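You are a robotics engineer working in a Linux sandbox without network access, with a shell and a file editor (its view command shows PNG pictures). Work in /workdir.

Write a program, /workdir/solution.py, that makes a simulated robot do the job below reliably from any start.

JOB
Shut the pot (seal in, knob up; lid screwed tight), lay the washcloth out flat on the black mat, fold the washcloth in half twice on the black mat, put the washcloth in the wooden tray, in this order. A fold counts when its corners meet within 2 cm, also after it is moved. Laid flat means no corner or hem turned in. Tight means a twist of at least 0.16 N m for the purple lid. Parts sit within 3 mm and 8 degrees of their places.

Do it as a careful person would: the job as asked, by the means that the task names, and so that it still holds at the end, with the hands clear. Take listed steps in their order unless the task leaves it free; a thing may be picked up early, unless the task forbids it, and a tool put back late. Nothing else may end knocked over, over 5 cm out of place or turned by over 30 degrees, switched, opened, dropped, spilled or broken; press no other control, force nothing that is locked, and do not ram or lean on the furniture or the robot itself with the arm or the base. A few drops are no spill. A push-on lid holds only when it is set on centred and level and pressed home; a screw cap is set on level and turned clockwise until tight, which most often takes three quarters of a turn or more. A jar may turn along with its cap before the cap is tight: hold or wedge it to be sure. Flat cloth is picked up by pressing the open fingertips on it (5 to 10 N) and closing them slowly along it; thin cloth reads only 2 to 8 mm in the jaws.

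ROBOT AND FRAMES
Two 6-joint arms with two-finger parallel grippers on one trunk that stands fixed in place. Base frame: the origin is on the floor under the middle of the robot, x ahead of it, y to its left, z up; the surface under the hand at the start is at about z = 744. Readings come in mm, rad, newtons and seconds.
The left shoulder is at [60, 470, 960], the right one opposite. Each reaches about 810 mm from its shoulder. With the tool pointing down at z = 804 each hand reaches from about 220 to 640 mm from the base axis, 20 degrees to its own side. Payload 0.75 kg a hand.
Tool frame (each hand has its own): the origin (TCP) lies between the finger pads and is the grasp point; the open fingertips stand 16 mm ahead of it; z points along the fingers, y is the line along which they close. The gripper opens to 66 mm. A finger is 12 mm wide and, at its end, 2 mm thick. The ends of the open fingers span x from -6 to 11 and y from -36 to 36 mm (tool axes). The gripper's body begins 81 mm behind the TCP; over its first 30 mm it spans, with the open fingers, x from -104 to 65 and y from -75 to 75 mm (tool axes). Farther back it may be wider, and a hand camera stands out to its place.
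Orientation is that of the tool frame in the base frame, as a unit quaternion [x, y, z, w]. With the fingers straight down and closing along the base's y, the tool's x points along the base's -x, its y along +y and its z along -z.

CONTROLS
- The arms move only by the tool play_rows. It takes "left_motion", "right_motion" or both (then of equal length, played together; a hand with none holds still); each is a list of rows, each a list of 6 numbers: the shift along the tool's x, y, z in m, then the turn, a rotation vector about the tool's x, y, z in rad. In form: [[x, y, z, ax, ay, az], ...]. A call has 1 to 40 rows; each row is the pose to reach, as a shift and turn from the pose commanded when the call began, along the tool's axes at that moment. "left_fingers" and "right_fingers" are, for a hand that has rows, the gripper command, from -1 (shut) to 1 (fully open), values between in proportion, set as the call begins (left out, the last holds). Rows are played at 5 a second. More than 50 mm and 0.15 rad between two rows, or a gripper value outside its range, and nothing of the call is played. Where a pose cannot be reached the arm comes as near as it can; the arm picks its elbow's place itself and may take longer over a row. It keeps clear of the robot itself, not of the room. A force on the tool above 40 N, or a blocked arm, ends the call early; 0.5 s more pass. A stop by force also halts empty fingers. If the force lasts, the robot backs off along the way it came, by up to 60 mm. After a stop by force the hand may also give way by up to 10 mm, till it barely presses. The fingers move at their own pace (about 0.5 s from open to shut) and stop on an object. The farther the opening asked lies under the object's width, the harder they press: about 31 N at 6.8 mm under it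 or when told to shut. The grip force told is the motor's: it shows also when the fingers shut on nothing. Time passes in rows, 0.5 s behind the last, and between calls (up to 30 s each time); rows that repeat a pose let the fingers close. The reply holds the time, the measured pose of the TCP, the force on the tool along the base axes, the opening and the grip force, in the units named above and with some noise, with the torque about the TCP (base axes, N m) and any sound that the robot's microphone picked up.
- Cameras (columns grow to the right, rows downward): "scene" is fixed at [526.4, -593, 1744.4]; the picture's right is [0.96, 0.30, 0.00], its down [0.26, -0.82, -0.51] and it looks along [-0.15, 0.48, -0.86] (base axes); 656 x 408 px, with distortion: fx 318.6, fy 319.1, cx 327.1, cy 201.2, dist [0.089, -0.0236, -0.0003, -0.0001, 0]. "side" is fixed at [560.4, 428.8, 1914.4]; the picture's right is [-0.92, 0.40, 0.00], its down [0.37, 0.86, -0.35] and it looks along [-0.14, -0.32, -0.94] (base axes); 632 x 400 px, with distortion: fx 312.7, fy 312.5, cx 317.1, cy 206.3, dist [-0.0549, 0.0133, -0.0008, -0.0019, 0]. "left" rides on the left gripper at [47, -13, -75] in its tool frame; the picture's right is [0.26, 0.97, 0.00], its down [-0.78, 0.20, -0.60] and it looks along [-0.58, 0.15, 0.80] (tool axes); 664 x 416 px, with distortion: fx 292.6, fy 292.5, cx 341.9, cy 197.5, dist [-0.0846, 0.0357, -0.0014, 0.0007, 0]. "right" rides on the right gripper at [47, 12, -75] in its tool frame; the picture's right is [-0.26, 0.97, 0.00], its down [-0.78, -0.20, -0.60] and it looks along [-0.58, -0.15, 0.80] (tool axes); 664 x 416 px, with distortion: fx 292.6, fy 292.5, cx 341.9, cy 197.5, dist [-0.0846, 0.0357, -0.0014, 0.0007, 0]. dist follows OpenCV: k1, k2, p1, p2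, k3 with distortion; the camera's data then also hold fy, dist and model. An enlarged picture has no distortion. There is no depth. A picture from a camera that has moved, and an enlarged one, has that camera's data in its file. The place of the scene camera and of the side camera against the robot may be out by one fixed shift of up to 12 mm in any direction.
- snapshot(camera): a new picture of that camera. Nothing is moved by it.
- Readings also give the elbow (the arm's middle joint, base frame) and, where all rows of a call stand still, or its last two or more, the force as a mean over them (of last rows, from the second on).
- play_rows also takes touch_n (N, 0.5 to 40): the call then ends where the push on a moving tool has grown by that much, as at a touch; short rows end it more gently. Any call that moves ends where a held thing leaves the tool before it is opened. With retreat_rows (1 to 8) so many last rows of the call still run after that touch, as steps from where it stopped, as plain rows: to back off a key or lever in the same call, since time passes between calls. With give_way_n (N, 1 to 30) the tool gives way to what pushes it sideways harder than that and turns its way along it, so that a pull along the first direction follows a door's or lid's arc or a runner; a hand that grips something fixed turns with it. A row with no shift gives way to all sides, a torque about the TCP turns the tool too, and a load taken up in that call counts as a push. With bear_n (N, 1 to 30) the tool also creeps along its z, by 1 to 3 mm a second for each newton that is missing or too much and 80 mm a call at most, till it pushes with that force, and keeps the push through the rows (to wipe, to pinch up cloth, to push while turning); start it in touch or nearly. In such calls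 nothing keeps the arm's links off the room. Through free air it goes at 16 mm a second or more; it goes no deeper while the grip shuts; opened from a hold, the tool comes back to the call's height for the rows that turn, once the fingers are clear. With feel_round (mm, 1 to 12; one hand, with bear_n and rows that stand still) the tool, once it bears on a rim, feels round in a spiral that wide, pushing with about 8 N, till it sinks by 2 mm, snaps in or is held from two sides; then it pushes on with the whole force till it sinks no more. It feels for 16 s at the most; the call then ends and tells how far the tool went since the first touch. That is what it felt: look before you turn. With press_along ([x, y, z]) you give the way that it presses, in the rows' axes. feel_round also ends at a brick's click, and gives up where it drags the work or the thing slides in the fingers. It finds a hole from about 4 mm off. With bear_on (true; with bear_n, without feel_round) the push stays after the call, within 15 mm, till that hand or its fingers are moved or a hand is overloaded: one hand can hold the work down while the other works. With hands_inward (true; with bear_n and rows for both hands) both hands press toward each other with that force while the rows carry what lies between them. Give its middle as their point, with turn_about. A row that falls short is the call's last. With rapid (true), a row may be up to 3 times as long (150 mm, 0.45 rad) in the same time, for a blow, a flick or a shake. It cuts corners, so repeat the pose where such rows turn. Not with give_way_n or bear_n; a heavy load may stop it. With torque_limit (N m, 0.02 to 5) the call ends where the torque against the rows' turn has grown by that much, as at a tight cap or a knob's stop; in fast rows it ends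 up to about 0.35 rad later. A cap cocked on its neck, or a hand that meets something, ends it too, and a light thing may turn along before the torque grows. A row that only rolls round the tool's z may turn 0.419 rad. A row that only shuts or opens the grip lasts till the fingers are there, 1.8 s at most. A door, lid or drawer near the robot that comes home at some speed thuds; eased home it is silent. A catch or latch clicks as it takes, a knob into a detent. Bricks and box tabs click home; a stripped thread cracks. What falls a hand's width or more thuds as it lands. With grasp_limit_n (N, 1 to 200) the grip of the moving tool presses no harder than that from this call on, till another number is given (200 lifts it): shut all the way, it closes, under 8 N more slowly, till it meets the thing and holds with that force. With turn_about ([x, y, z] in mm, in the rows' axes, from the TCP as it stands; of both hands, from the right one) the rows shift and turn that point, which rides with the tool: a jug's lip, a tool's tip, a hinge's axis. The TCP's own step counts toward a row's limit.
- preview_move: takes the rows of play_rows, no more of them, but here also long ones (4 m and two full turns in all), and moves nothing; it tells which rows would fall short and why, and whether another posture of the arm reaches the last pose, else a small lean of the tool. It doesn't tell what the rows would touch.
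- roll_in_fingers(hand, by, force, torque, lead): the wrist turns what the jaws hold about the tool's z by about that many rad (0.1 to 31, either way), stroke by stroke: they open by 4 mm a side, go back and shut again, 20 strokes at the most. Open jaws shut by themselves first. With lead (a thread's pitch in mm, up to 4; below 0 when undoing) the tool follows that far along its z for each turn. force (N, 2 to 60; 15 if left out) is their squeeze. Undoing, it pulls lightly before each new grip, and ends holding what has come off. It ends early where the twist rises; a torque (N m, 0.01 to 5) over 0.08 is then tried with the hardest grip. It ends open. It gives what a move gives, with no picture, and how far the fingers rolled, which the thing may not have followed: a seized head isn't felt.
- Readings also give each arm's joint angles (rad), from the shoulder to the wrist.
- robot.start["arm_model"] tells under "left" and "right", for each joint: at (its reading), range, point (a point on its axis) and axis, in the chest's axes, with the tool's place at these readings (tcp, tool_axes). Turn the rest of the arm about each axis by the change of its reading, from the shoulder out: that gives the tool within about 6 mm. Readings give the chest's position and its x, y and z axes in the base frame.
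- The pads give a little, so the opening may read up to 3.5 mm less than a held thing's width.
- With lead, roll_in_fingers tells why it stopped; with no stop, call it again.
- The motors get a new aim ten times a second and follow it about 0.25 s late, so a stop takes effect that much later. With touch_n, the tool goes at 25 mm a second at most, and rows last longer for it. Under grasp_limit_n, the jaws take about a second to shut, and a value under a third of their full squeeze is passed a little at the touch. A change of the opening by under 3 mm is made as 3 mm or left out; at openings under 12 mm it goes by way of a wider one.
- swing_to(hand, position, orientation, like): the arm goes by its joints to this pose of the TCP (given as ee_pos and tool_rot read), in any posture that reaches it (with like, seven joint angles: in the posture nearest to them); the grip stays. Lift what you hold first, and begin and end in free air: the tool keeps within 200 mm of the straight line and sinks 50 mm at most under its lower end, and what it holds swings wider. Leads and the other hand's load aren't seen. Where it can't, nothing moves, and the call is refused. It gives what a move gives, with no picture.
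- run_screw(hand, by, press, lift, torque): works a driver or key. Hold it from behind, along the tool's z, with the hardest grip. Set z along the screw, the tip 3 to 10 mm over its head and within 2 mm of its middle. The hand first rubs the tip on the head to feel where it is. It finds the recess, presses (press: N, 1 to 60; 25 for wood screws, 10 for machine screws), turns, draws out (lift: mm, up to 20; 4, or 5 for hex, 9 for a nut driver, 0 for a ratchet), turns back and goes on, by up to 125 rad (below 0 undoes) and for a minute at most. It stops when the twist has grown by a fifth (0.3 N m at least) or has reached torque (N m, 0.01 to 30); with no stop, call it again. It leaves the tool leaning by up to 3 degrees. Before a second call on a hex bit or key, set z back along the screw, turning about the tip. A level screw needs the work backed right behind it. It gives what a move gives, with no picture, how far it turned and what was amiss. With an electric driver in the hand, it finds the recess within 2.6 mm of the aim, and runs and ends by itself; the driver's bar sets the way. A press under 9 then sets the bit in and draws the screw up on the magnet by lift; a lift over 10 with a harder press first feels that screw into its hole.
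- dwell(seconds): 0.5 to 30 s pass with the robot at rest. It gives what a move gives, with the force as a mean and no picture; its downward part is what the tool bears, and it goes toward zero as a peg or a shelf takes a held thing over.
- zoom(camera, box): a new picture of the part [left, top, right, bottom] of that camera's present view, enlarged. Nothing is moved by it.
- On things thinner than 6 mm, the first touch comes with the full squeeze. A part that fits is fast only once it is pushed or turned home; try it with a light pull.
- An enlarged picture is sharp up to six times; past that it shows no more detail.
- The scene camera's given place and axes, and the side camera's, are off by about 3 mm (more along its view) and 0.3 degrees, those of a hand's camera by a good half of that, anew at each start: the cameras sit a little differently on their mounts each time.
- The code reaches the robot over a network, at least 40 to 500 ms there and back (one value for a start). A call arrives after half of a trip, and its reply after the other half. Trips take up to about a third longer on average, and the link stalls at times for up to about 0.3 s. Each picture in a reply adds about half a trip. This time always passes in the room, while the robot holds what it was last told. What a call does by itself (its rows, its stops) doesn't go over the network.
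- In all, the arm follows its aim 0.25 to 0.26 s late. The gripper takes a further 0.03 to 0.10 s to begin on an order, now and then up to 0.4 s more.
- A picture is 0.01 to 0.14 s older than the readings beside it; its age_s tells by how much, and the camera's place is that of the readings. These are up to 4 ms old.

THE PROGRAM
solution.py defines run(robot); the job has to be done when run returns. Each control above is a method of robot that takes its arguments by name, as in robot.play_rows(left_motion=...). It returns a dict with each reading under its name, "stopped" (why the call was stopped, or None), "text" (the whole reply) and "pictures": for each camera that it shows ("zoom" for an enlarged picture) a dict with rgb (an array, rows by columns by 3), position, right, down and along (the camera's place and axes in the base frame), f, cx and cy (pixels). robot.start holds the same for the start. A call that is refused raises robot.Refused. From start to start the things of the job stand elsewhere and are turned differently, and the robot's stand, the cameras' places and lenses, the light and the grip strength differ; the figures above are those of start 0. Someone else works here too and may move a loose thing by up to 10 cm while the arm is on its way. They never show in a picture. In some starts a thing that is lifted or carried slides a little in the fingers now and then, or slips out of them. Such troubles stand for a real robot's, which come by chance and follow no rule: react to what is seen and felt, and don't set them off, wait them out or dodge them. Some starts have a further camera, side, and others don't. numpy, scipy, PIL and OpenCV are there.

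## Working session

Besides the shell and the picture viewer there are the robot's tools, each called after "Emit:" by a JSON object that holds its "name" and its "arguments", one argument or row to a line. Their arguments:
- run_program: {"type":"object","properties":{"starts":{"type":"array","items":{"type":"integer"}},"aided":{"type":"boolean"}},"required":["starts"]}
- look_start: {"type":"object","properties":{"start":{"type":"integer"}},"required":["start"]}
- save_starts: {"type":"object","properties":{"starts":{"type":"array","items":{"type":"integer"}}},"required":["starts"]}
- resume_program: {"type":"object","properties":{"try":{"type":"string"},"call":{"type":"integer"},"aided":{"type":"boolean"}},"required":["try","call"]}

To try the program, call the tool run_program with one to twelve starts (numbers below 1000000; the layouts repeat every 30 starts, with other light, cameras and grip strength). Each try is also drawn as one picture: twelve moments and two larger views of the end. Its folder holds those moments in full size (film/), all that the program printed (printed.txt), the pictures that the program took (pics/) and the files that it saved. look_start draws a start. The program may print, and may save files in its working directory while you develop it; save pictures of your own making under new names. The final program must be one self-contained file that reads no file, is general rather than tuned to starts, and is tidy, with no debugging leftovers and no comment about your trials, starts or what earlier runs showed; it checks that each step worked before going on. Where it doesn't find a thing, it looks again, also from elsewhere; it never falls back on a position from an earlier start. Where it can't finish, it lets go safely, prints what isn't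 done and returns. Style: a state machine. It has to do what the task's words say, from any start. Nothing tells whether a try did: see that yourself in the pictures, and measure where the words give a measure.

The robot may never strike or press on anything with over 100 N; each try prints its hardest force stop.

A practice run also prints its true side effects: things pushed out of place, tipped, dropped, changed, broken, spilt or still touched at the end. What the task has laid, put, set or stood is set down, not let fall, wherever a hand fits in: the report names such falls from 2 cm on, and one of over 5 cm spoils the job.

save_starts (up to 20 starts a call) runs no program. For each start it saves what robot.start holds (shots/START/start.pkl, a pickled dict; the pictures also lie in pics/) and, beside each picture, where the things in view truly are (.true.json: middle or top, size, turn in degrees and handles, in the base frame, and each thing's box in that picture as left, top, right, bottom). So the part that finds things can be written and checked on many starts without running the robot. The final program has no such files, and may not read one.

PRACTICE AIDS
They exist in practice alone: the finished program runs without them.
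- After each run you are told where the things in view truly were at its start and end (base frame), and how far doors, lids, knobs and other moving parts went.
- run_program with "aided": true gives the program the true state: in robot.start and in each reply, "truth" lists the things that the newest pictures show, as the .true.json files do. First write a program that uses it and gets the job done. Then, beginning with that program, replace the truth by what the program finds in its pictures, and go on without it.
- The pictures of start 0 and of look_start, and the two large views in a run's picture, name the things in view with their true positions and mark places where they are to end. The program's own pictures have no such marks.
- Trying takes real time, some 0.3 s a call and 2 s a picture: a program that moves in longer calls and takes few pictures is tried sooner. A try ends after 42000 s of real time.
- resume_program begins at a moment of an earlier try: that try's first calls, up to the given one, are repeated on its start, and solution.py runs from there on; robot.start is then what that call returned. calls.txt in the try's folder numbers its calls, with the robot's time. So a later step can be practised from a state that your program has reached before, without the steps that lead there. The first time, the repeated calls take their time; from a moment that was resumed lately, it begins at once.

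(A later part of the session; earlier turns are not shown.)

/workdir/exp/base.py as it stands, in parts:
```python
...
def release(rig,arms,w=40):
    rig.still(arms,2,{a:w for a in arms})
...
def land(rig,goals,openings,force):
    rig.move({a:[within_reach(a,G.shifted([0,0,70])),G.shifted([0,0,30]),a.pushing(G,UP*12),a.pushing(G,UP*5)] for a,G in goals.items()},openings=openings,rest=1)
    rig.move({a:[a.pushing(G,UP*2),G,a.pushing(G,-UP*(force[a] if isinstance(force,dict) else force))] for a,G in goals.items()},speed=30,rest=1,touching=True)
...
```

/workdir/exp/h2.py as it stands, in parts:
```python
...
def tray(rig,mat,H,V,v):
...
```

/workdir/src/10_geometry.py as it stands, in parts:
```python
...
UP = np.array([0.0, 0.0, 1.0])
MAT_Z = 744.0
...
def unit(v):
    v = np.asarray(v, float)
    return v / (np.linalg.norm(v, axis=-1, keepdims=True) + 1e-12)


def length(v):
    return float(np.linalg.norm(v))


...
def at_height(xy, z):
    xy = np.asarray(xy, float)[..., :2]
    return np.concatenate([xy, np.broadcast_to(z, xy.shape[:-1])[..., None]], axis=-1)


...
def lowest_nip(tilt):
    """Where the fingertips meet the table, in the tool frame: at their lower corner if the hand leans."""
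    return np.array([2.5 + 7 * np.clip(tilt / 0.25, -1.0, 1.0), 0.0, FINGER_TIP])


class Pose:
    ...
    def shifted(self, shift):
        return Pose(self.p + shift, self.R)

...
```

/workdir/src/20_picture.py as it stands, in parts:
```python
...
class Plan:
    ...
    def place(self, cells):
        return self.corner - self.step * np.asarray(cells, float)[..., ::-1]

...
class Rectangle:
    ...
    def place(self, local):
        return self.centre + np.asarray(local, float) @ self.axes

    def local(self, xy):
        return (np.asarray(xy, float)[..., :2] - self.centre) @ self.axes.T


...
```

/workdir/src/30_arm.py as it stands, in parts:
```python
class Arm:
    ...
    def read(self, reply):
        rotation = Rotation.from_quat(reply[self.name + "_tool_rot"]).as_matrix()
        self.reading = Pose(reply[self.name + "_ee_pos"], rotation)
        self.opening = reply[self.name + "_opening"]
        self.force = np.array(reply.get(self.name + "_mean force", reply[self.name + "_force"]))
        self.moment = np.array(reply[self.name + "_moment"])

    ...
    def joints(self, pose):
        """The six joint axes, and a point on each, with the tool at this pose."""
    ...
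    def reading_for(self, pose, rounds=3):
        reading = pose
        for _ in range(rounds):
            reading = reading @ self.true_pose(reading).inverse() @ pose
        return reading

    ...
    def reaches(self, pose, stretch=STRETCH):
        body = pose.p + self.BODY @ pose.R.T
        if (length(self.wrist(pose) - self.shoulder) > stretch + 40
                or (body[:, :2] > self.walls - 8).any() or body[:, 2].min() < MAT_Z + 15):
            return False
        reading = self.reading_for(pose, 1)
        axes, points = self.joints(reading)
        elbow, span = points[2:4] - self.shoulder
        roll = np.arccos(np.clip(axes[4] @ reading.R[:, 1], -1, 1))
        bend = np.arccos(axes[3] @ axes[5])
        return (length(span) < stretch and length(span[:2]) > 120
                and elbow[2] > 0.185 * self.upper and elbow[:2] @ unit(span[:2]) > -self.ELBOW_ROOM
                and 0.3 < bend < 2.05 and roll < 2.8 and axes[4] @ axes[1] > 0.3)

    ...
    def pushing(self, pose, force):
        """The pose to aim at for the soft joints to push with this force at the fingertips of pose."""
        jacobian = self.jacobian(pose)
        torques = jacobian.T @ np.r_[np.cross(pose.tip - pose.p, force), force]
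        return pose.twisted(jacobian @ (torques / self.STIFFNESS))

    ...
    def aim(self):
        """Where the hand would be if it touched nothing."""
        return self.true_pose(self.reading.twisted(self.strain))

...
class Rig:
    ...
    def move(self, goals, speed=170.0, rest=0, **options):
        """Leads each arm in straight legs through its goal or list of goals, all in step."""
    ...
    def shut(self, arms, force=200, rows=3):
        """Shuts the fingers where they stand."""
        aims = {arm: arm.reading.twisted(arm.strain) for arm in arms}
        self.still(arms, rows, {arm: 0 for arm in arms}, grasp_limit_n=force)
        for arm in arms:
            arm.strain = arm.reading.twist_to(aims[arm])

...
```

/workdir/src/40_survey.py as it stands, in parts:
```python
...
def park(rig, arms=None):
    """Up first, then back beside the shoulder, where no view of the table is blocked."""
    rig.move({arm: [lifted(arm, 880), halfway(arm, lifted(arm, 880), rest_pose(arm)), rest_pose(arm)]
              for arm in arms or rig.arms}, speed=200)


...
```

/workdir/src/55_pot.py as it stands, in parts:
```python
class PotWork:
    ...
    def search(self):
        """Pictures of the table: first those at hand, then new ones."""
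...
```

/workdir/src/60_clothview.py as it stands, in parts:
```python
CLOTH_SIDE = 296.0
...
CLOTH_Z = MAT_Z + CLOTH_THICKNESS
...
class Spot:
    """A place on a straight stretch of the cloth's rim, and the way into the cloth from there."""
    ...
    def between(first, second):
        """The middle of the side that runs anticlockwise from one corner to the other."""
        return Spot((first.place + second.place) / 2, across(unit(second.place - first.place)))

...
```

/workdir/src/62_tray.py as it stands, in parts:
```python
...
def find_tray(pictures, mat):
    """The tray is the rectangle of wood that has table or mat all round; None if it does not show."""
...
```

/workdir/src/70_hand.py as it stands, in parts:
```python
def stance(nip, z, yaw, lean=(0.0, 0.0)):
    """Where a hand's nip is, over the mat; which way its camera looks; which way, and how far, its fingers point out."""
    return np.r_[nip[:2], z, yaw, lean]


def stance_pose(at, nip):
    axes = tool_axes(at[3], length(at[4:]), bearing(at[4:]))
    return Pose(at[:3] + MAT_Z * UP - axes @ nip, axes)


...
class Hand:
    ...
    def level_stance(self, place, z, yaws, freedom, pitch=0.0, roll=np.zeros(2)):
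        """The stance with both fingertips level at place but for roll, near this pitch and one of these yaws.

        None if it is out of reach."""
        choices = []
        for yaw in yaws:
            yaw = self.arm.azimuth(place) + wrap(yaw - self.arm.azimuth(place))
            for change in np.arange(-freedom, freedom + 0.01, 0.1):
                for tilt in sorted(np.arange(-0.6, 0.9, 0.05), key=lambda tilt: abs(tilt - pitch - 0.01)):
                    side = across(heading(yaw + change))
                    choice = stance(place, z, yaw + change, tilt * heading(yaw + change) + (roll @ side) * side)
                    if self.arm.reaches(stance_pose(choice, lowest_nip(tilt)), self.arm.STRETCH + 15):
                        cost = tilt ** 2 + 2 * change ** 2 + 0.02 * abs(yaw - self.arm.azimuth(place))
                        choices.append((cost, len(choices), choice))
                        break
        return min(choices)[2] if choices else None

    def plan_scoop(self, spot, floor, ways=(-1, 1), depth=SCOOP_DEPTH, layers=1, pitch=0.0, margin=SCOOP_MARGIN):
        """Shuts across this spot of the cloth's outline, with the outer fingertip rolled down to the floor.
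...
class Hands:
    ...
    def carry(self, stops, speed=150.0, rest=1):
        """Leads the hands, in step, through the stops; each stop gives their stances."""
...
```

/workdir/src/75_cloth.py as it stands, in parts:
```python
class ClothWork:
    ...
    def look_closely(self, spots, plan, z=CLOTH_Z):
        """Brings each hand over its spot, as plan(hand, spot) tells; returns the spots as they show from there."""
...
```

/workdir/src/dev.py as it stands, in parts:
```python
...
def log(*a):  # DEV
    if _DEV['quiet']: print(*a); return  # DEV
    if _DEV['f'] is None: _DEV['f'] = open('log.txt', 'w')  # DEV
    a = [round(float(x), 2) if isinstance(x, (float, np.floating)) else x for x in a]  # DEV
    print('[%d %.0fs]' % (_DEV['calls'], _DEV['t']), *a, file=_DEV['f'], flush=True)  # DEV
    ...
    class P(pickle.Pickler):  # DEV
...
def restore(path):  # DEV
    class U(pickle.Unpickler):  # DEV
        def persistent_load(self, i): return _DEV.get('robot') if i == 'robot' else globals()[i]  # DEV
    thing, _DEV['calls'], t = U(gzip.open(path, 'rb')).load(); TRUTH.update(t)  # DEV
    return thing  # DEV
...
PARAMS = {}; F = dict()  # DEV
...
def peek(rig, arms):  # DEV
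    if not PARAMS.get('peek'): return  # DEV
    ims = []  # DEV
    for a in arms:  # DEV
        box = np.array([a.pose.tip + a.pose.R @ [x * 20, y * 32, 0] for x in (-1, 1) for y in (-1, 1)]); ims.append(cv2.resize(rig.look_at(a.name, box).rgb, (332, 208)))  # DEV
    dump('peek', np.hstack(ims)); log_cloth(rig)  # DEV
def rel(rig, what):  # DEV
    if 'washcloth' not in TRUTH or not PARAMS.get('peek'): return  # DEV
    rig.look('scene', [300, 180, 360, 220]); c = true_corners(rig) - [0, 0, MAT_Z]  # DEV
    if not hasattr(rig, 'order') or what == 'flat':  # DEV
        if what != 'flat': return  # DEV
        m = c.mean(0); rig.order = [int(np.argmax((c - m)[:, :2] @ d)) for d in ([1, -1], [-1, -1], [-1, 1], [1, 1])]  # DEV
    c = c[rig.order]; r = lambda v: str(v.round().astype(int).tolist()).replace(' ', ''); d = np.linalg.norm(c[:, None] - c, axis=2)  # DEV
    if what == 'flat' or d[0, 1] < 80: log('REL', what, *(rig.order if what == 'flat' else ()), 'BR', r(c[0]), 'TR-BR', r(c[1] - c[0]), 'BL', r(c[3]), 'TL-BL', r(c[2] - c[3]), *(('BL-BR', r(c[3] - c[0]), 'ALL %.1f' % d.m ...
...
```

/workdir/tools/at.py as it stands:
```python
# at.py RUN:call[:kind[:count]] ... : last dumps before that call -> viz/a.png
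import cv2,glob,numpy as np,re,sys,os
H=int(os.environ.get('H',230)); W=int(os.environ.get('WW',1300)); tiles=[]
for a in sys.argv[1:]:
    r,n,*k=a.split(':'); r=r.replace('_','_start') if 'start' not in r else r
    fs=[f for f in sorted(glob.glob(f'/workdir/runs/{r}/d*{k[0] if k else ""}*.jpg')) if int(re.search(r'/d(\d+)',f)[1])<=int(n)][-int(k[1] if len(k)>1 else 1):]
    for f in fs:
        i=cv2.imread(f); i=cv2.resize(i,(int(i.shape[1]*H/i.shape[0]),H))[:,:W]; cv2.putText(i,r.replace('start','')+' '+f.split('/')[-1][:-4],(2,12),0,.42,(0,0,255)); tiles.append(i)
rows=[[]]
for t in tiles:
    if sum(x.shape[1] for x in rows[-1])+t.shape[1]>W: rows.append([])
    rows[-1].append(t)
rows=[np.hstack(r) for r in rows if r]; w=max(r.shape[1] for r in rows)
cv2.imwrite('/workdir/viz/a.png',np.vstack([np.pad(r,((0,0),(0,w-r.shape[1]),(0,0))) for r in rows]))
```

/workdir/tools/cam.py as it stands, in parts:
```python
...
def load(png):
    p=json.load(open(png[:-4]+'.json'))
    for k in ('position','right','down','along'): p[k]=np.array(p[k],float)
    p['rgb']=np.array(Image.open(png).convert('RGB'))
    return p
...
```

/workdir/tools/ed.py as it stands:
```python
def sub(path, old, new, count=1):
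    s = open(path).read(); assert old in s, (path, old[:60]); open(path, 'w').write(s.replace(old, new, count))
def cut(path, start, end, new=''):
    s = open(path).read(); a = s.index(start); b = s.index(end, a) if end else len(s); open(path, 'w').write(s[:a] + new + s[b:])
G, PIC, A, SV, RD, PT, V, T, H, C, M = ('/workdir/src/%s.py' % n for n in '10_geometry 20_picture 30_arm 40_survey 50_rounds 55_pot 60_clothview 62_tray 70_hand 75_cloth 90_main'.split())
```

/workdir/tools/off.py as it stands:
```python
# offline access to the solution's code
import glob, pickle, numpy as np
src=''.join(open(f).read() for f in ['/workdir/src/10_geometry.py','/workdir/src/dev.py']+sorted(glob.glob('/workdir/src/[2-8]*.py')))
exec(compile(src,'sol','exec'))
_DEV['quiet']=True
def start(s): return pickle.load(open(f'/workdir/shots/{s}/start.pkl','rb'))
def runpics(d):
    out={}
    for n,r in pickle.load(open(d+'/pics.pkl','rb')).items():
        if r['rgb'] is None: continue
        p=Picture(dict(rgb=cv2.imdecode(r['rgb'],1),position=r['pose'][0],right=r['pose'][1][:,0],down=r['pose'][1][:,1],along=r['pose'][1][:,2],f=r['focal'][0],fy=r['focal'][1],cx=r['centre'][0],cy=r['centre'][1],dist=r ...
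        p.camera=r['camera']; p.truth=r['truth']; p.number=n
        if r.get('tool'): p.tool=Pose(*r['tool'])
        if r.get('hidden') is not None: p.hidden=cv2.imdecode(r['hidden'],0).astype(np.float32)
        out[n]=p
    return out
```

```bash
cd /workdir && sed -i 's/\[2-8\]/[2-9]/' tools/off.py && python3 - <<'E'
exec(open("/workdir/tools/off.py").read())
job,st=restore('/workdir/runs/192_start96/ck_280_fold_twice.pkl')
h=job.cloth.right; arm=h.arm; h.nip=lowest_nip(0.1)
s=pickle.load(open(sorted(glob.glob('/workdir/shots/*/start.pkl'))[0],'rb')); print(s['arm_model']['right']['range'])
for p in ([331,88],[331,135],[365,78]):
  for lean in ([.22,.58],[.3,.65],[.3,.75],[.4,.75],[.2,.75],[.1,.7]):
    pose=stance_pose(stance(p,62,np.radians(92),lean),h.nip)
    r=arm.reading_for(pose,1); axes,points=arm.joints(r); elbow,span=points[2:4]-arm.shoulder
    body=pose.p+arm.BODY@pose.R.T
    print(p,lean,arm.reaches(pose),'span %.0f elb z %.0f back %.0f bend %.2f ax %.2f roll %.2f body %.0f'%(length(span),elbow[2],elbow[:2]@unit(span[:2]),np.arccos(axes[3]@axes[5]),axes[4]@axes[1],np.arccos(axes[4]@r.R[:,1]),body[:,2].min()-MAT_Z))
print(arm.upper*0.185, arm.upper, arm.fore, arm.hand)
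E
```

```text
[[-3.05433, 3.05433], [-1.81514, 1.22173], [0.0, 0.0], [0.03491, 3.10669], [-3.05433, 3.05433], [-1.8326, 2.19911], [-3.05433, 3.05433]]
[331, 88] [0.22, 0.58] True span 497 elb z 184 back 245 bend 0.36 ax 1.00 roll 0.62 body 100
[331, 88] [0.3, 0.65] False span 479 elb z 189 back 240 bend 0.19 ax 1.00 roll 0.50 body 88
[331, 88] [0.3, 0.75] False span 465 elb z 191 back 239 bend 0.06 ax 0.63 roll 1.43 body 78
[331, 88] [0.4, 0.75] False span 459 elb z 191 back 239 bend 0.05 ax -0.70 roll 1.80 body 72
[331, 88] [0.2, 0.75] False span 473 elb z 189 back 241 bend 0.19 ax 0.64 roll 1.41 body 83
[331, 88] [0.1, 0.7] True span 489 elb z 184 back 245 bend 0.35 ax 0.79 roll 1.18 body 93
[331, 135] [0.22, 0.58] True span 539 elb z 149 back 267 bend 0.49 ax 1.00 roll 0.50 body 100
[331, 135] [0.3, 0.65] True span 522 elb z 158 back 262 bend 0.31 ax 0.99 roll 0.39 body 88
[331, 135] [0.3, 0.75] False span 507 elb z 163 back 259 bend 0.15 ax 1.00 roll 0.61 body 78
[331, 135] [0.4, 0.75] False span 502 elb z 164 back 258 bend 0.11 ax 0.69 roll 0.28 body 72
[331, 135] [0.2, 0.75] False span 514 elb z 160 back 261 bend 0.26 ax 0.90 roll 0.95 body 83
[331, 135] [0.1, 0.7] True span 530 elb z 152 back 266 bend 0.43 ax 0.90 roll 0.92 body 93
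[365, 78] [0.22, 0.58] True span 504 elb z 178 back 249 bend 0.39 ax 0.99 roll 0.76 body 100
[365, 78] [0.3, 0.65] False span 486 elb z 185 back 244 bend 0.21 ax 0.99 roll 0.76 body 88
[365, 78] [0.3, 0.75] False span 473 elb z 186 back 242 bend 0.12 ax 0.58 roll 1.55 body 78
[365, 78] [0.4, 0.75] False span 465 elb z 188 back 242 bend 0.02 ax -0.99 roll 2.38 body 72
[365, 78] [0.2, 0.75] False span 482 elb z 183 back 245 bend 0.25 ax 0.63 roll 1.47 body 83
[365, 78] [0.1, 0.7] True span 499 elb z 177 back 250 bend 0.41 ax 0.78 roll 1.24 body 93
56.585709004129306 305.86869731961787 299.9549966244937 199.83288017741228
```

```bash
cd /workdir && PYTHONPATH=tools python3 - <<'E'
from ed import *
sub(A,"""        bend = np.arccos(axes[3] @ axes[5])
""","""        bend, in_plane = np.arccos(axes[3] @ axes[5]), axes[4] @ axes[1]
""")
sub(A,"and 0.3 < bend < 2.05 and roll < 2.8 and axes[4] @ axes[1] > 0.3)","and (0.17 if in_plane > 0.85 else 0.3) < bend < 2.05 and roll < 2.8 and in_plane > 0.3)")
sub(H,"""                    if self.arm.reaches(stance_pose(choice, lowest_nip(tilt)), self.arm.STRETCH + 15):""","""                    if self.arm.reaches(stance_pose(choice, lowest_nip(tilt)).shifted(-8 * UP), self.arm.STRETCH + 15):""")
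E
awk '/STATE stow/{s=1} s' runs/192_start93/log.txt | grep -v "cloth \[\[\|view area\|checkpoint" | sed -n 1,42p | cut -c1-190; H=250 python3 tools/at.py 192_93:247:view 192_93:262:peek 192_93:324:view:6
```

```text
[248 409s] STATE stow 1
[253 417s] tray [ 547.1 -383.1] 0.0 1.36
[255 422s]   close look right [499.8 -55.8] [ 0.1 -0.7] err [ -42.1 -151.3]
[257 426s]   landed right [499.1 -52.1   2.8] off [3.5 3.5 1.2] yaw 10.91 lean [ 0.9 10.7] roll 9.74 [-14.8 -15.8  16.6]
[258 428s]   shut right 1.6 moved [6.2 4.7 1.3] roll 9.98 [ -9.2 -10.9  12.7]
[264 433s]   close look right [500.  -56.5] [ 0.  -0.2] err [ -32.1 -139.5]
[266 438s]   landed right [498.9 -50.9   2.8] off [2.3 0.9 1. ] yaw 10.91 lean [1.1 9.6] roll 8.38 [-15.2 -17.1  17.7]
[267 439s]   shut right 2.1 moved [4.8 3.1 0.5] roll 8.62 [-5.8 -8.9 13. ]
[273 444s]   close look right [500.  -56.7] [ 0.3 -1.6] err [ -32.8 -137.1]
[275 449s]   landed right [498.9 -51.    2.8] off [3.4 5.9 1. ] yaw 10.91 lean [1.2 8.7] roll 7.58 [-12.5 -15.5  13.4]
[276 450s]   shut right 3.9 moved [8.4 8.7 3.6] roll 8.06 [-3.9 -7.5 10.8]
[278 450s] REL clamped BR [533,99,4] TR-BR [-2,10,1] BL [535,77,13] TL-BL [-6,29,-6] BL-BR [2,-22,9] ALL 33.2 xy 32.2
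[279 453s]   carried right 2.1 [511.1 -81.7  44.7] off [-3.8 -0.  -3.7] yaw 10.91 tilt 13.07
[280 453s] tray [ 539.1 -387.1] 0.0 1.34
[281 457s]   carried right 2.1 [ 507.9 -310.1   65.9] off [ 0.5  4.1 -0.1] yaw 0.0 tilt 0.83
[282 457s] tray [ 539.1 -383.1] 0.0 1.35
[283 461s]   carried right 2.1 [ 508.8 -441.    16.9] off [1.4 3.1 4.9] yaw 0.0 tilt 0.79
[284 461s] REL in tray BR [556,-297,6] TR-BR [-2,9,1] BL [552,-329,13] TL-BL [-2,39,-6] BL-BR [-4,-32,7] ALL 41.5 xy 41.0
[287 465s] STATE look_into_tray 1
[290 468s] sheet [ 496.9 -379.3] sides [147.7 150.3 143.9 154.8] fill 0.974 gaps [2.4 3.7 3.3 6.9] share 0.247 blunt [11. 14. 13. 14.] turn 8.32
[291 468s] REL stowed BR [556,-297,6] TR-BR [-2,9,1] BL [553,-327,14] TL-BL [-3,37,-7] BL-BR [-3,-30,8] ALL 39.6 xy 39.0
[292 468s] CORNER [292] [ 558.6 -293.7] 752.0
[296 471s] tray [ 547.1 -383.1] 0.0 1.1
[296 471s] SLIP [14.  34.6] yaw 9.4
[296 471s] STATE tidy 1
[300 481s]   stroked right [ 518.8 -366.5    7. ] by [ 7.4 22.7  0.1] [-6.3 -2.9  6.1]
[301 482s] STATE look_into_tray 2
[304 486s] sheet [ 504.  -358.4] sides [148.7 150.3 144.9 150. ] fill 0.978 gaps [3.8 3.7 3.2 7. ] share 0.246 blunt [17. 13. 12. 14.] turn 8.37
[305 486s] REL stowed BR [563,-276,7] TR-BR [-2,2,-2] BL [559,-305,15] TL-BL [-3,31,-8] BL-BR [-4,-29,8] ALL 32.6 xy 31.1
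[306 486s] CORNER [306] [ 566.  -275.7] 752.0
[310 489s] tray [ 547.1 -383.1] 0.0 1.09
[310 489s] SLIP [15.5 27.7] yaw 9.84
[310 489s] STATE tidy 2
[314 499s]   stroked right [ 527.7 -345.8    7. ] by [ 6.8 20.8  0.3] [-6.  -3.6  4.1]
[315 500s] STATE look_into_tray 3
[318 504s] sheet [ 512.2 -348.6] sides [147.  152.9 146.4 130. ] fill 1.010 gaps [0.7 5.3 3.4 6. ] share 0.237 blunt [15. 11. 11. 14.] turn 11.95
[319 504s] REL stowed BR [566,-274,7] TR-BR [-3,0,-2] BL [561,-293,28] TL-BL [-3,19,-21] BL-BR [-5,-19,21] ALL 29.9 xy 19.6
[320 504s] CORNER [320] [ 568.  -275.9] 752.0
[324 506s] tray [ 547.1 -383.1] 0.0 1.1
[324 506s] SLIP [15.8 17.9] yaw 14.04
[324 506s] TROUBLE look_into_tray the folds have come apart
[325 506s] STATE find_cloth 4
```

View /workdir/viz/a.png

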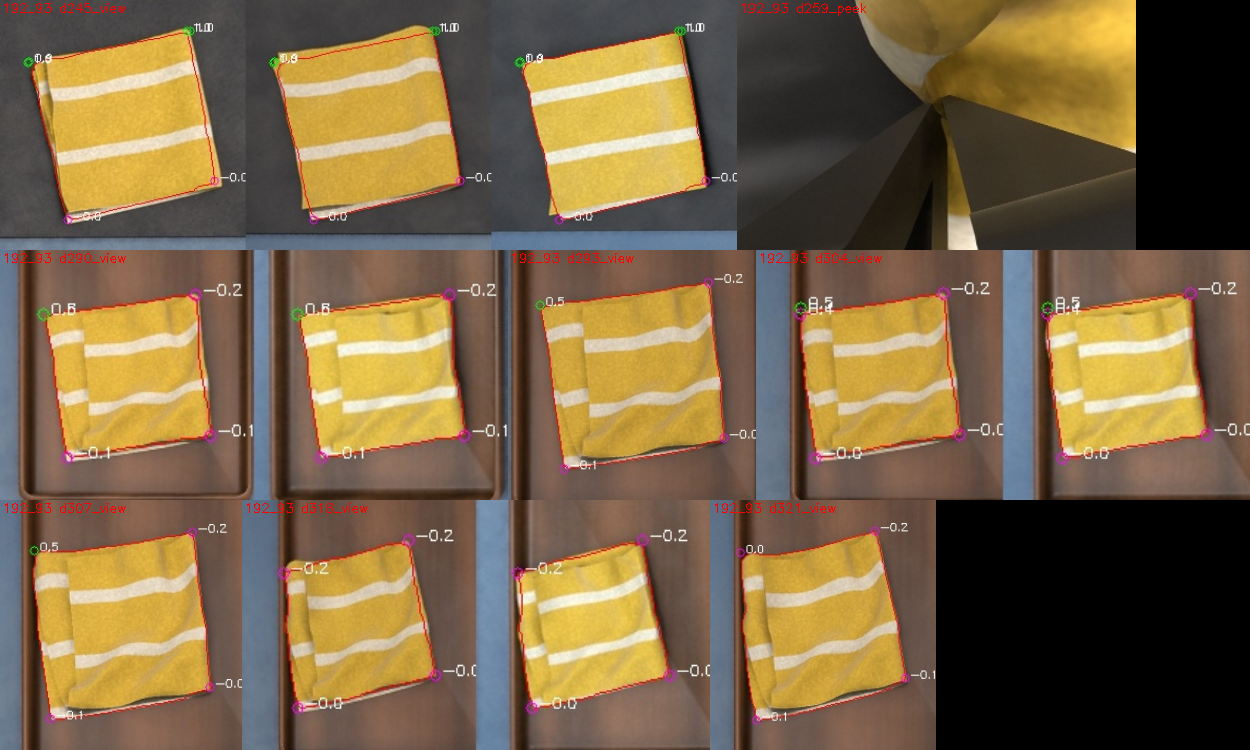

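```bash
cd /workdir && cat > tools/st3.py <<'E'
import sys,glob,re,numpy as np
for d in sorted(sum((glob.glob('/workdir/runs/%s*'%a) for a in sys.argv[1:]),[])):
    s=False;o=[]
    for l in open(d+'/log.txt'):
        g=lambda p:(re.search(p+r' (\S+)',l) or [0,''])[1]
        if 'REL fold2' in l or 'REL before' in l: o=[d.split('/')[-1].replace('start',''),l.split()[0],'T'+g('TR-BR'),'t'+g('TL-BL'),'B'+g('BL-BR'),g('ALL'),'|']
        if 'sheet' in l and not s: sides=re.search(r'sides \[(.*?)\]',l)[1].split()
        if 'STATE stow' in l or 'REL before' in l: s=True
        if not s: continue
        if 'shut right' in l: o.append(g('shut right'))
        if 'REL clamped' in l: o+=['| t'+g('TL-BL'),'B'+g('BL-BR')]
        if 'carried right' in l: c=g('carried right')
        if 'REL stowed' in l: print(*o,'| c',c,'T'+g('TR-BR'),'t'+g('TL-BL'),'B'+g('BL-BR'),g('ALL')); s=False
E
python3 tools/st3.py 192 183 18[014-6] 179 17[2-8]
```

```text
174_27 [313 T[-9,10,1] t[1,2,-6] B[-16,11,7] 20.6 | 6.4 | t[-2,6,-4] B[-8,2,7] | c 4.6 T[-2,7,1] t[0,3,-6] B[-5,6,8] 11.2
174_28 [236 T[-9,11,0] t[-6,-1,-6] B[-4,13,8] 15.8 | 4.2 | t[-5,2,-4] B[-1,4,6] | c 3.6 T[-6,10,1] t[-1,0,-4] B[-4,8,6] 11.7
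174_29 [237 T[-3,3,4] t[-8,4,-4] B[-2,3,7] 12.6 | 3.0 | t[-9,5,-3] B[0,-3,7] | c 2.7 T[-2,3,4] t[-4,3,-2] B[-2,1,6] 8.2
174_35 [311 T[-3,0,1] t[-18,10,3] B[18,-22,2] 30.4 | 2.1 | t[-20,20,2] B[23,-34,3] | c 2.1 T[-1,0,2] t[-4,32,-1] B[0,-38,5] 38.3
174_40 [239 T[-8,6,3] t[-1,2,-10] B[-5,5,15] 16.6 | 6.1 | t[-7,8,-9] B[2,-2,14] | c 2.9 T[-9,7,3] t[-7,9,-9] B[1,-1,14] 16.9
174_46 [277 T[-11,15,0] t[1,-1,-2] B[-9,15,3] 18.6 | 4.6 | t[-2,2,-1] B[-3,8,4] | c 3.5 T[-2,11,0] t[0,0,-2] B[-1,11,4] 11.7
174_48 [258 T[-8,5,4] t[-3,-1,-1] B[-4,1,7] 10.2 | 3.6 | t[-35,20,5] B[30,-20,0] | c 2.8 T[-4,4,3] t[-26,31,4] B[24,-27,0] 41.9
174_49 [239 T[-13,11,3] t[-5,-1,-4] B[4,10,4] 17.3 | 3.7 | t[-6,3,-2] B[8,1,3] | c 3.5 T[-5,11,3] t[-2,1,-3] B[7,1,4] 15.7
174_50 [244 T[-3,10,1] t[-2,0,-3] B[2,12,6] 13.6 | 4.5 | t[-2,2,-4] B[6,5,7] | c 3.9 T[1,7,2] t[1,-1,-2] B[5,7,6] 10.5
174_55 [225 T[-8,12,1] t[-1,-1,-1] B[-11,12,4] 16.8 | 4.2 | t[-5,4,-1] B[-4,4,4] | c 4.0 T[-3,8,1] t[-1,0,-1] B[-5,10,3] 11.8
180_38 [169 T[-8,7,1] t[0,-1,-2] B[-2,9,4] 10.7 | 6.3 | t[-2,1,-2] B[2,4,3] | c 3.6 T[-4,5,1] t[0,1,-1] B[3,3,3] 7.5
180_48 [205 T[-6,2,1] t[-4,6,-11] B[2,-1,12] 13.9 | 4.5 | t[-5,8,-11] B[4,-5,12] | c 4.2 T[-5,5,1] t[1,8,-10] B[-2,-3,12] 13.9
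180_48 [493 T[-5,13,-7] t[0,1,-4] B[-12,9,2] 15.7 | 1.4 | t[-23,20,4] B[21,-18,-2] | c 1.4 T[-1,11,1] t[-41,72,12] B[39,-72,-8] 92.6
180_53 [304 T[-17,9,-7] t[0,2,-3] B[-19,5,8] 21.2 | 8.6 | t[-3,7,-1] B[-16,-1,7] | c 3.5 T[-14,13,-6] t[-3,14,0] B[-12,-1,5] 20.5
3.6 | t[-4,1,0] B[-2,0,5] | c 3.4 T[-4,6,4] t[-9,11,1] B[5,-7,4] 15.8
183_30 [381 T[-8,17,3] t[-9,-13,-8] B[-18,24,16] 34.0 | 4.8 | t[-10,-13,-10] B[-18,24,18] | c 4.4 T[-2,9,4] t[-11,-12,-11] B[-8,15,20] 26.2
183_32 [363 T[-3,8,1] t[-6,7,1] B[13,5,4] 16.6 | 3.9 | t[-5,6,1] B[12,6,5] | c 3.8 T[-2,7,0] t[-1,4,-1] B[11,2,7] 15.6
183_34 [768 T[-9,11,1] t[-2,2,-4] B[-7,-1,15] 18.5 | 3.4 | t[-3,3,-4] B[-7,-2,15] | c 3.1 T[-5,10,0] t[-12,17,0] B[5,-12,11] 26.6
183_36 [366 T[3,1,2] t[-7,10,-1] B[13,-6,4] 14.9 | 0.0 2.5 | t[-7,12,-1] B[15,-9,4] | c 2.5 T[2,2,3] t[-9,14,0] B[16,-14,4] 21.6
183_37 [257 T[-13,13,0] t[-3,-1,-3] B[-9,9,5] 18.4 | 2.7 | t[-1,-1,-2] B[-10,9,4] | c 2.7 T[-7,14,1] t[-2,0,-1] B[-5,12,4] 15.7
183_39 [265 T[-5,4,3] t[-6,1,-1] B[4,0,8] 11.0 | 5.0 | t[-3,0,-3] B[0,1,9] | c 4.0 T[-2,4,2] t[-2,1,-2] B[2,0,9] 9.2
183_41 [373 T[-6,1,2] t[-6,2,2] B[2,-2,1] 8.6 | 8.7 | t[-5,5,-1] B[1,-5,4] | c 3.9 T[-5,2,1] t[1,4,-2] B[-4,-1,5] 6.5
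183_42 [240 T[-20,14,0] t[-5,1,-3] B[-6,10,4] 24.4 | 3.1 | t[-4,3,-4] B[-7,9,5] | c 3.1 T[-14,10,0] t[-7,9,-4] B[2,0,5] 19.5
183_42 [594 T[-8,9,5] t[0,3,-10] B[-5,2,15] 15.9 | 4.9 | t[3,9,-11] B[-8,-4,16] | c 3.5 T[-8,10,5] t[4,2,-11] B[-10,6,17] 20.6
183_43 [253 T[-5,9,5] t[-2,1,-2] B[0,9,9] 12.7 | 4.6 | t[-3,8,-2] B[-2,3,8] | c 3.4 T[-1,9,5] t[-8,18,1] B[10,-10,6] 22.0
183_43 [489 T[-10,8,9] t[-11,-1,-1] B[-6,5,7] 18.5 | 2.9 | t[-10,3,-1] B[-8,1,5] | c 2.9 T[-4,8,7] t[-26,29,7] B[15,-19,-1] 39.6
183_43 [752 T[-11,8,0] t[4,-6,2] B[-10,4,10] 16.4 | 3.1 | t[6,-2,1] B[-13,1,11] | c 2.9 T[-5,9,0] t[-4,9,6] B[0,-8,5] 18.4
183_44 [276 T[1,1,4] t[-6,8,0] B[10,-7,4] 12.8 | 2.2 3.1 | t[-3,7,-2] B[7,-6,5] | c 3.0 T[0,0,2] t[-4,12,0] B[7,-11,4] 13.6
183_45 [265 T[5,1,2] t[-7,10,-7] B[16,-6,11] 20.3 | 6.5 | t[-4,10,-8] B[14,-6,11] | c 3.4 T[2,1,3] t[-2,7,-7] B[8,-7,11] 15.3
183_47 [281 T[-6,6,1] t[-6,3,-6] B[-3,0,9] 10.4 | 5.5 | t[-4,12,-9] B[-3,-9,11] | c 3.4 T[-4,4,1] t[-2,9,-7] B[-5,-5,10] 12.8
192_101 [268 T[-8,10,0] t[-2,2,-1] B[-2,10,2] 12.8 | 6.3 | t[-6,5,-2] B[2,5,4] | c 3.6 T[-5,8,0] t[-3,2,-2] B[3,6,3] 9.4
192_103 [155 T[-7,9,2] t[-1,3,-8] B[-9,12,10] 18.1 | 8.1 | t[-4,8,-10] B[-4,5,13] | c 3.7 T[-1,1,2] t[-1,4,-8] B[2,1,11] 11.2
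192_107 [430 T[-14,16,-2] t[-2,5,-2] B[-13,13,2] 23.4 | 4.1 | t[-4,8,-1] B[-7,4,5] | c 3.4 T[-4,9,2] t[-1,5,-2] B[-3,6,6] 12.4
192_113 [310 T[-4,3,2] t[-4,1,-6] B[-4,1,13] 13.6 | 4.9 | t[-2,7,-4] B[-7,-6,11] | c 4.2 T[-3,3,3] t[2,5,-4] B[-10,1,10] 14.2
192_72 [551 T[-12,16,0] t[0,2,-10] B[-11,7,12] 20.0 | 4.2 | t[-3,6,-10] B[-5,0,13] | c 3.4 T[-6,11,1] t[-1,5,-11] B[-2,4,13] 14.5
192_90 [233 T[-23,14,-2] t[-1,0,-11] B[-18,7,11] 27.0 | 6.3 | t[-3,8,-10] B[-16,-3,10] | c 3.6 T[-17,13,-1] t[1,2,-9] B[-15,6,11] 21.4
192_93 [246 T[0,5,2] t[-3,8,-8] B[9,-5,11] 16.2 | 1.6 2.1 3.9 | t[-6,29,-6] B[2,-22,9] | c 2.1 T[-2,9,1] t[-3,37,-7] B[-3,-30,8] 39.6
192_93 [622 T[-20,14,7] t[-2,4,-1] B[-10,3,5] 25.4 | 3.9 | t[-2,27,0] B[-13,-21,4] | c 2.0 T[-17,16,6] t[-3,29,0] B[-9,-18,4] 35.0
192_94 [155 T[-11,13,0] t[-1,1,-3] B[-9,13,4] 17.2 | 4.7 | t[-4,5,-4] B[-1,4,5] | c 4.0 T[-4,5,0] t[1,1,-2] B[-2,7,4] 8.3
192_95 [429 T[-16,19,-1] t[-2,1,-2] B[-11,17,2] 24.9 | 5.0 | t[-3,4,-2] B[-6,7,2] | c 3.9 T[0,9,1] t[0,2,-2] B[3,4,3] 9.1
192_99 [264 T[-12,9,-6] t[8,3,1] B[-13,-1,3] 16.2 | 0.0 2.0 3.7 | t[-6,18,4] B[5,-13,-2] | c 2.0 T[-11,10,5] t[-3,22,11] B[1,-19,0] 31.8
```

```bash
cd /workdir && cat > tools/st4.py <<'E'
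import sys,glob,re,numpy as np
np.set_printoptions(precision=0,suppress=True)
def vec(p,l): return np.array(re.search(p+r' \[(.*?)\]',l)[1].replace(',',' ').split(),float)
R=np.array([[np.cos(.25),np.sin(.25)],[-np.sin(.25),np.cos(.25)]]); f=lambda v:'%3d,%3d'%tuple(np.round(v[:2]))
rows=[]
for d in sorted(sum((glob.glob('/workdir/runs/%s*'%a) for a in sys.argv[1:]),[])):
    s=False;o={}
    for l in open(d+'/log.txt'):
        if '] mat ' in l: mat=vec('mat',l); off=vec('off',l)[:2]
        if 'REL tail' in l:
            x,y=mat-105; plan=np.array([max(x,400),max(y,-20,(x-475)/2)])+np.array([74,74])@R
            o=dict(n=d.split('/')[-1].replace('start',''),BR=R@(vec('BR',l)[:2]+off-plan),T0=R@vec('TR-BR',l)[:2],abs=vec('BR',l)[:2]+off)
        if 'TAIL off' in l: o['seen']=R@(vec(' at',l)-o['abs'])
        if 'REL fold2' in l: o.update(T=R@vec('TR-BR',l)[:2],t=R@vec('TL-BL',l)[:2],B=R@vec('BL-BR',l)[:2],sides=sides,mv=R@(vec('BR',l)[:2]+off-o['abs']))
        if '] sheet' in l: sides=vec('sides',l)
        if 'STATE stow' in l: s=True
        if not s: continue
        if 'landed right' in l and 'land' not in o: v=vec('off',l); o['land']=(R@v[:2])[1]; o['z']=v[2]
        if 'shut right' in l and 'shut' not in o: v=vec('moved',l); o['shut']=(R@v[:2])[1]; o['dz']=v[2]-o['z']; o['op']=l.split()[4]
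        if 'carried right' in l: c=l.split()[4]
        if 'REL stowed' in l:
            s=False; B=R@vec('BL-BR',l)[:2]
            if 'B' in o: rows.append((float(c),'%-8s BR %s T0 %s seen %s | mv %s T %s t %s B %s %s | %4.1f %4.1f z %3.1f %4.1f op %s c %s dB %s'%(o['n'],f(o['BR']),f(o['T0']),f(o.get('seen',[0,0])),f(o['mv']),f(o['T']),f(o['t']),f(o['B']),str(o['sides'].round().astype(int)[[1,3]]),o['land'],o['shut'],o['z'],o['dz'],o['op'],c,f(B-o['B']))))
for c,r in sorted(rows): print(r)
E
python3 tools/st4.py 192 183 180 174
```

```text
180_48   BR -17, -7 T0  -3, 13 seen  -4,  7 | mv  -1,  0 T  -2, 14 t   0,  1 B  -9, 12 [149 146] |  1.4  4.7 z 0.1  0.5 op 1.4 c 1.4 dB  29,-91
192_93   BR  10, -9 T0 -12,  8 seen  -6,  2 | mv   1,  0 T -16, 19 t  -1,  4 B  -9,  5 [145 152] |  1.0  1.5 z 1.2  1.4 op 3.9 c 2.0 dB  -4,-21
192_99   BR  -3, -8 T0  -4,  7 seen   0, 23 | mv   5,  0 T  -9, 12 t   8,  1 B -13,  2 [142 139] |  1.8  2.9 z -0.2 -0.5 op 0.0 c 2.0 dB   9,-21
174_35   BR -18,  1 T0   0, -5 seen   0,  0 | mv   0,  0 T  -3,  1 t -15, 14 B  12,-26 [147 153] |  1.9  2.1 z 0.9 -0.3 op 2.1 c 2.1 dB -21,-11
192_93   BR  -4,  6 T0   4, -1 seen   4, -2 | mv   0,  1 T   1,  5 t  -1,  8 B   7, -7 [148 151] |  2.5  3.0 z 1.2  0.1 op 1.6 c 2.1 dB -18,-21
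183_36   BR  -3, 26 T0   3,  0 seen   1, -9 | mv   0,  0 T   3,  0 t  -4, 11 B  11, -9 [140 154] |  1.7  2.8 z 1.7  0.5 op 0.0 c 2.5 dB   1, -8
174_29   BR -14, 10 T0  -3,  3 seen -10,  6 | mv   0,  0 T  -2,  4 t  -7,  6 B  -1,  3 [142 140] |  1.7  7.1 z 1.7  5.4 op 3.0 c 2.7 dB   0, -2
183_37   BR  -7, -7 T0  -6, 10 seen  -1,  1 | mv   1,  0 T  -9, 16 t  -3,  0 B  -6, 11 [128 147] |  1.5 12.6 z 1.0  4.0 op 2.7 c 2.7 dB   5,  2
174_48   BR  -5,  0 T0  -6,  7 seen  -2,  1 | mv   1,  1 T  -7,  7 t  -3,  0 B  -4,  2 [144 145] |  1.3  7.0 z 0.3  4.1 op 3.6 c 2.8 dB  20,-34
174_40   BR -10, -1 T0  -6,  8 seen  -3, -2 | mv   0,  1 T  -6,  8 t   0,  2 B  -4,  6 [138 146] |  1.5  6.2 z 2.1  2.1 op 6.1 c 2.9 dB   4, -7
183_43   BR   2,  5 T0  -9, 10 seen -10, -4 | mv   0,  0 T  -9, 10 t   2, -7 B  -9,  6 [145 143] |  2.4 10.9 z 0.7  2.4 op 3.1 c 2.9 dB   7,-14
183_43   BR  -9,  1 T0  -8,  8 seen  -8, -3 | mv   0,  0 T  -8, 10 t -11,  2 B  -5,  6 [147 151] |  2.4 11.9 z 0.8  2.6 op 2.9 c 2.9 dB  14,-28
183_44   BR -17, 22 T0   1, -1 seen   2, -8 | mv   0,  0 T   1,  1 t  -4,  9 B   8, -9 [149 150] |  1.7 11.0 z -0.5  0.4 op 2.2 c 3.0 dB  -4, -3
183_34   BR   6, -9 T0  -6, 11 seen -10, 11 | mv   0,  0 T  -6, 13 t  -1,  2 B  -7,  1 [148 146] |  0.8 11.0 z -0.1  2.0 op 3.4 c 3.1 dB   9,-14
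183_42   BR  27, -7 T0 -10,  9 seen -17, -2 | mv   1,  0 T -16, 19 t  -5,  2 B  -3, 11 [133 151] |  4.5 11.0 z 1.4  0.4 op 3.1 c 3.1 dB   5,-12
183_43   BR   4,  7 T0  -6,  8 seen  -8,  4 | mv   0,  0 T  -3, 10 t  -2,  1 B   2,  9 [144 146] |  3.2 11.5 z 0.5  1.3 op 4.6 c 3.4 dB   5,-21
183_45   BR  -7, 26 T0   6, -1 seen  -6, -9 | mv   0,  0 T   5,  0 t  -4, 11 B  14,-10 [139 143] |  1.9 10.7 z 0.2  2.0 op 6.5 c 3.4 dB  -8,  1
183_47   BR  -1,  5 T0  -2,  1 seen  -3, -2 | mv   0,  0 T  -4,  7 t  -5,  4 B  -3,  1 [142 148] |  3.7  9.5 z 1.4  0.6 op 5.5 c 3.4 dB  -3, -4
192_107  BR  -3, -6 T0  -6, 15 seen   7, 18 | mv   4,  4 T -10, 19 t  -1,  5 B  -9, 16 [135 152] |  1.4  4.4 z 1.8 -0.1 op 4.1 c 3.4 dB   8, -9
192_72   BR   7,  9 T0  -6, 15 seen  -8, -6 | mv   1,  0 T  -8, 18 t   0,  2 B  -9, 10 [134 149] |  1.9  7.4 z 1.7  1.9 op 4.2 c 3.4 dB   8, -5
174_46   BR  -3,-11 T0  -3,  9 seen  -5,  8 | mv   0,  1 T  -7, 17 t   1, -1 B  -5, 17 [141 154] |  2.1  5.2 z 0.4  0.1 op 4.6 c 3.5 dB   7, -6
174_49   BR  11,  7 T0 -10, 11 seen -14, -4 | mv   0,  0 T -10, 14 t  -5,  0 B   6,  9 [140 148] |  2.2  5.0 z 2.2 -0.1 op 3.7 c 3.5 dB   1, -9
180_53   BR  -1, -8 T0 -13, 10 seen  -8, 14 | mv   0,  0 T -14, 13 t   0,  2 B -17, 10 [136 143] |  2.9 11.0 z 2.0  1.1 op 8.6 c 3.5 dB   5, -8
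183_42   BR  17,  6 T0  -5,  5 seen -14, -4 | mv   0,  0 T  -6, 11 t   1,  3 B  -4,  3 [146 148] |  1.7 10.7 z 1.5  0.5 op 4.9 c 3.5 dB  -4,  5
174_28   BR   6,  1 T0  -8, 13 seen -12, 17 | mv   1,  3 T  -6, 13 t  -6,  1 B  -1, 14 [136 139] |  1.7  4.6 z 2.0 -0.6 op 4.2 c 3.6 dB  -1, -5
180_38   BR  -7,-11 T0  -7,  9 seen   2,  9 | mv   0,  0 T  -6,  9 t   0, -1 B   0,  9 [148 145] |  1.1  8.2 z 0.9  2.0 op 6.3 c 3.6 dB   3, -7
192_101  BR   3,  0 T0  -6, 12 seen  -2,  9 | mv   1,  2 T  -5, 12 t  -1,  2 B   1, 10 [141 145] |  1.8  6.4 z 1.5  3.1 op 6.3 c 3.6 dB   4, -5
192_90   BR  12,  2 T0 -13, 11 seen -10,  1 | mv   0, -1 T -19, 19 t  -1,  0 B -16, 11 [148 150] |  2.2  8.3 z 1.6  2.2 op 6.3 c 3.6 dB   3, -2
192_103  BR  -2, -4 T0  -5,  9 seen  -3, 10 | mv   0,  0 T  -5, 10 t   0,  3 B  -6, 14 [141 148] |  3.4  7.6 z -0.3  0.8 op 8.1 c 3.7 dB   8,-13
183_32   BR   2, 12 T0  -1,  8 seen  -4, 10 | mv   0,  0 T  -1,  8 t  -4,  8 B  14,  2 [138 151] |  1.2  7.3 z 0.8 -0.1 op 3.9 c 3.8 dB  -3, -2
174_50   BR -10,  5 T0  -2,  9 seen  -7,  9 | mv   0,  0 T   0, 10 t  -2,  0 B   5, 11 [139 147] |  2.3  4.0 z 1.9 -0.3 op 4.5 c 3.9 dB   2, -6
183_41   BR   4, 15 T0  -7,  2 seen  -2,  3 | mv   0,  0 T  -6,  2 t  -5,  3 B   1, -2 [141 143] |  1.6 10.7 z 1.0  1.2 op 8.7 c 3.9 dB  -6,  2
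192_95   BR  -7,-14 T0  -5, 18 seen  -6, 21 | mv   3,  4 T -11, 22 t  -2,  1 B  -6, 19 [131 151] |  0.9  3.1 z 1.3  0.4 op 5.0 c 3.9 dB  10,-16
174_55   BR  11, 11 T0  -4,  9 seen  -2, -8 | mv   0,  0 T  -5, 14 t  -1, -1 B  -8, 14 [140 149] |  1.5  7.2 z 1.9  0.5 op 4.2 c 4.0 dB   5, -3
183_39   BR  -4,  3 T0  -4,  5 seen  -1, 13 | mv   1,  0 T  -4,  5 t  -6,  2 B   4, -1 [144 147] |  1.8 11.2 z 1.7  0.8 op 5.0 c 4.0 dB  -2,  0
192_94   BR   6,-12 T0  -5,  6 seen -12,  8 | mv   0,  0 T  -7, 15 t  -1,  1 B  -6, 15 [143 149] |  0.9  4.0 z 1.4 -0.5 op 4.7 c 4.0 dB   5, -8
180_48   BR  -9, 12 T0  -7,  2 seen  -3, -1 | mv   0,  1 T  -5,  3 t  -2,  7 B   2, -1 [143 142] |  1.4  6.8 z -0.0 -0.1 op 4.5 c 4.2 dB  -4, -1
192_113  BR -30,  6 T0  -4,  4 seen   1, 10 | mv  -1,  0 T  -3,  4 t  -4,  2 B  -4,  2 [139 139] |  2.3  7.6 z 1.6  0.0 op 4.9 c 4.2 dB  -6,  1
183_30   BR  25, -4 T0  -3, 10 seen   1,  6 | mv   0,  0 T  -4, 18 t -12,-10 B -12, 28 [132 153] |  2.1  6.6 z 1.2  3.4 op 4.8 c 4.4 dB   7,-11
174_27   BR   6,  4 T0  -4,  9 seen  -2,  9 | mv   3,  0 T  -6, 12 t   1,  2 B -13, 15 [140 151] |  3.4  6.1 z 2.6 -0.1 op 6.4 c 4.6 dB   9, -8
```

```bash
cd /workdir; ls runs/192_start93/ck_*stow* runs/192_start99/ck_*stow*; cat > exp/x1.py <<'E'
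def experiment(job):
    cl=job.cloth; rig=job.rig; hand=cl.right; arm=hand.arm; hands=cl.hands; P=PARAMS
    depth=P.get('depth',17.); margin=P.get('margin',8); by=P.get('by',12)
    def plan(hand, spot):
        p=hand.plan_scoop(spot, 0.0, (-1,), depth, P.get('layers',3), margin=margin); p.draw*=0; p.press=P.get('press',3.0); return p
    rel(rig,'before')
    park(rig,[rig.left])
    spot=cl.look_closely({hand: Spot.between(cl.sheet.near_right, cl.sheet.far_right)}, plan, CLOTH_Z+3)[hand]
    pinch=plan(hand,spot); hand.nip=pinch.nip
    hands.land({hand:pinch}); way=at_height(spot.inward,0.0); start=pinch.stance[:3]+MAT_Z*UP
    def note(w): d=hand.place-start; log(w,'in %.1f z %.1f'%(d@way,d[2]),'roll %.1f'%np.degrees(arm.pose.R[:2,2]@spot.inward),arm.force,arm.opening)
    note('landed'); peek(rig,[arm])
    for k in range(4):
        short=by-(hand.place-start)@way
        if short<2: break
        rig.move({arm: arm.aim.shifted((short+(3 if k==0 else 0))*way)},speed=30,rest=1,touching=True); note('drawn')
    peek(rig,[arm]); rel(rig,'drawn')
    if P.get('relax') is not None:
        rig.move({arm: arm.pushing(arm.pose,-5*UP+P['relax']*way)},speed=30,rest=1,touching=True); note('relaxed')
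    rig.shut([arm],hands.GRIP); hand.pinch=pinch; hand.stance=np.r_[hand.place-MAT_Z*UP,pinch.stance[3:]]
    note('shut'); peek(rig,[arm]); rel(rig,'clamped')
    first=hand.stance
    hands.carry([{hand: first + np.r_[-distance * spot.inward, z, 0, 0, 0]} for distance, z in ((5, 15), (40, 42))], 80)
    rel(rig,'lifted'); peek(rig,[arm])
    cl.tray=cl.find_tray()
    def at(back, z):
        along = np.clip(cl.tray.local(first[:2])[0], -45, 45)
        return {hand: stance(cl.tray.place([along, back + depth - CLOTH_SIDE / 4 - 4]), z, cl.tray.yaw)}
    hands.carry([at(205, 66), at(130, 66),at(90, 56), at(35, 35), at(0, 12)], 90, rest=2)
    hands.release([hand], 24); rel(rig,'stowed')
E
cat > queue.txt <<'E'
['193', dict(by=12,relax=4)]
E
./mk 'peek=1,queue=1' exp/x1.py; cat > tools/x.sh <<'E'
for r in "$@"; do grep -v "cloth \[\[\|view area\|checkpoint\|resumed\|close look\|tray \[\|real sec" runs/$r*/log.txt | sed 's/^\[[^]]*\] *//; s/BR \[[^]]*\] TR/TR/; s/ BL \[[^]]*\]//; s/\(carried right [0-9.]*\).*/\1/; s/xy.*//' | cut -c1-120; done
E
```

```text
runs/192_start93/ck_249_stow.pkl
runs/192_start93/ck_625_stow.pkl
runs/192_start99/ck_267_stow.pkl
```

Emit:
{"name": "resume_program", "arguments": {
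  "try": "192_start93",
  "call": 249,
  "aided": true
}}

```text
start 93: the program ran to its end; ended at 442 s after 24 calls; force stops 0; side effects: none; picture: runs/193_start93/film.png
truly, at the start (base frame, mm): body butter pot middle [446.0, 355.0, 766.0], turned 69.0 degrees; white seal middle [415.0, 537.0, 746.0], turned -52.0 degrees; purple lid middle [506.0, 480.0, 751.0], turned 1.0 degrees; washcloth middle [615.0, 383.0, 757.0], its own corners [[627.0, 353.0, 745.0], [673.0, 286.0, 741.0], [544.0, 415.0, 745.0], [616.0, 527.0, 743.0]], 33% lying open; black mat top [590.0, 0.0, 744.0], turned -90.0 degrees; cloth tray top [541.0, -382.0, 746.0], turned -90.0 degrees
truly, at the end (base frame, mm): body butter pot middle [446.0, 355.0, 766.0], turned 69.0 degrees; white seal middle [415.0, 537.0, 746.0], turned -52.0 degrees; purple lid middle [500.0, 468.0, 750.0], turned -23.0 degrees; washcloth middle [496.0, -378.0, 750.0], its own corners [[561.0, -307.0, 749.0], [569.0, -321.0, 762.0], [567.0, -304.0, 752.0], [563.0, -303.0, 751.0]], 26% lying open; black mat top [590.0, 0.0, 744.0], turned -90.0 degrees; cloth tray top [541.0, -382.0, 746.0], turned -90.0 degrees; wooden tray middle [541.0, -382.0, 754.0], turned -90.0 degrees
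```

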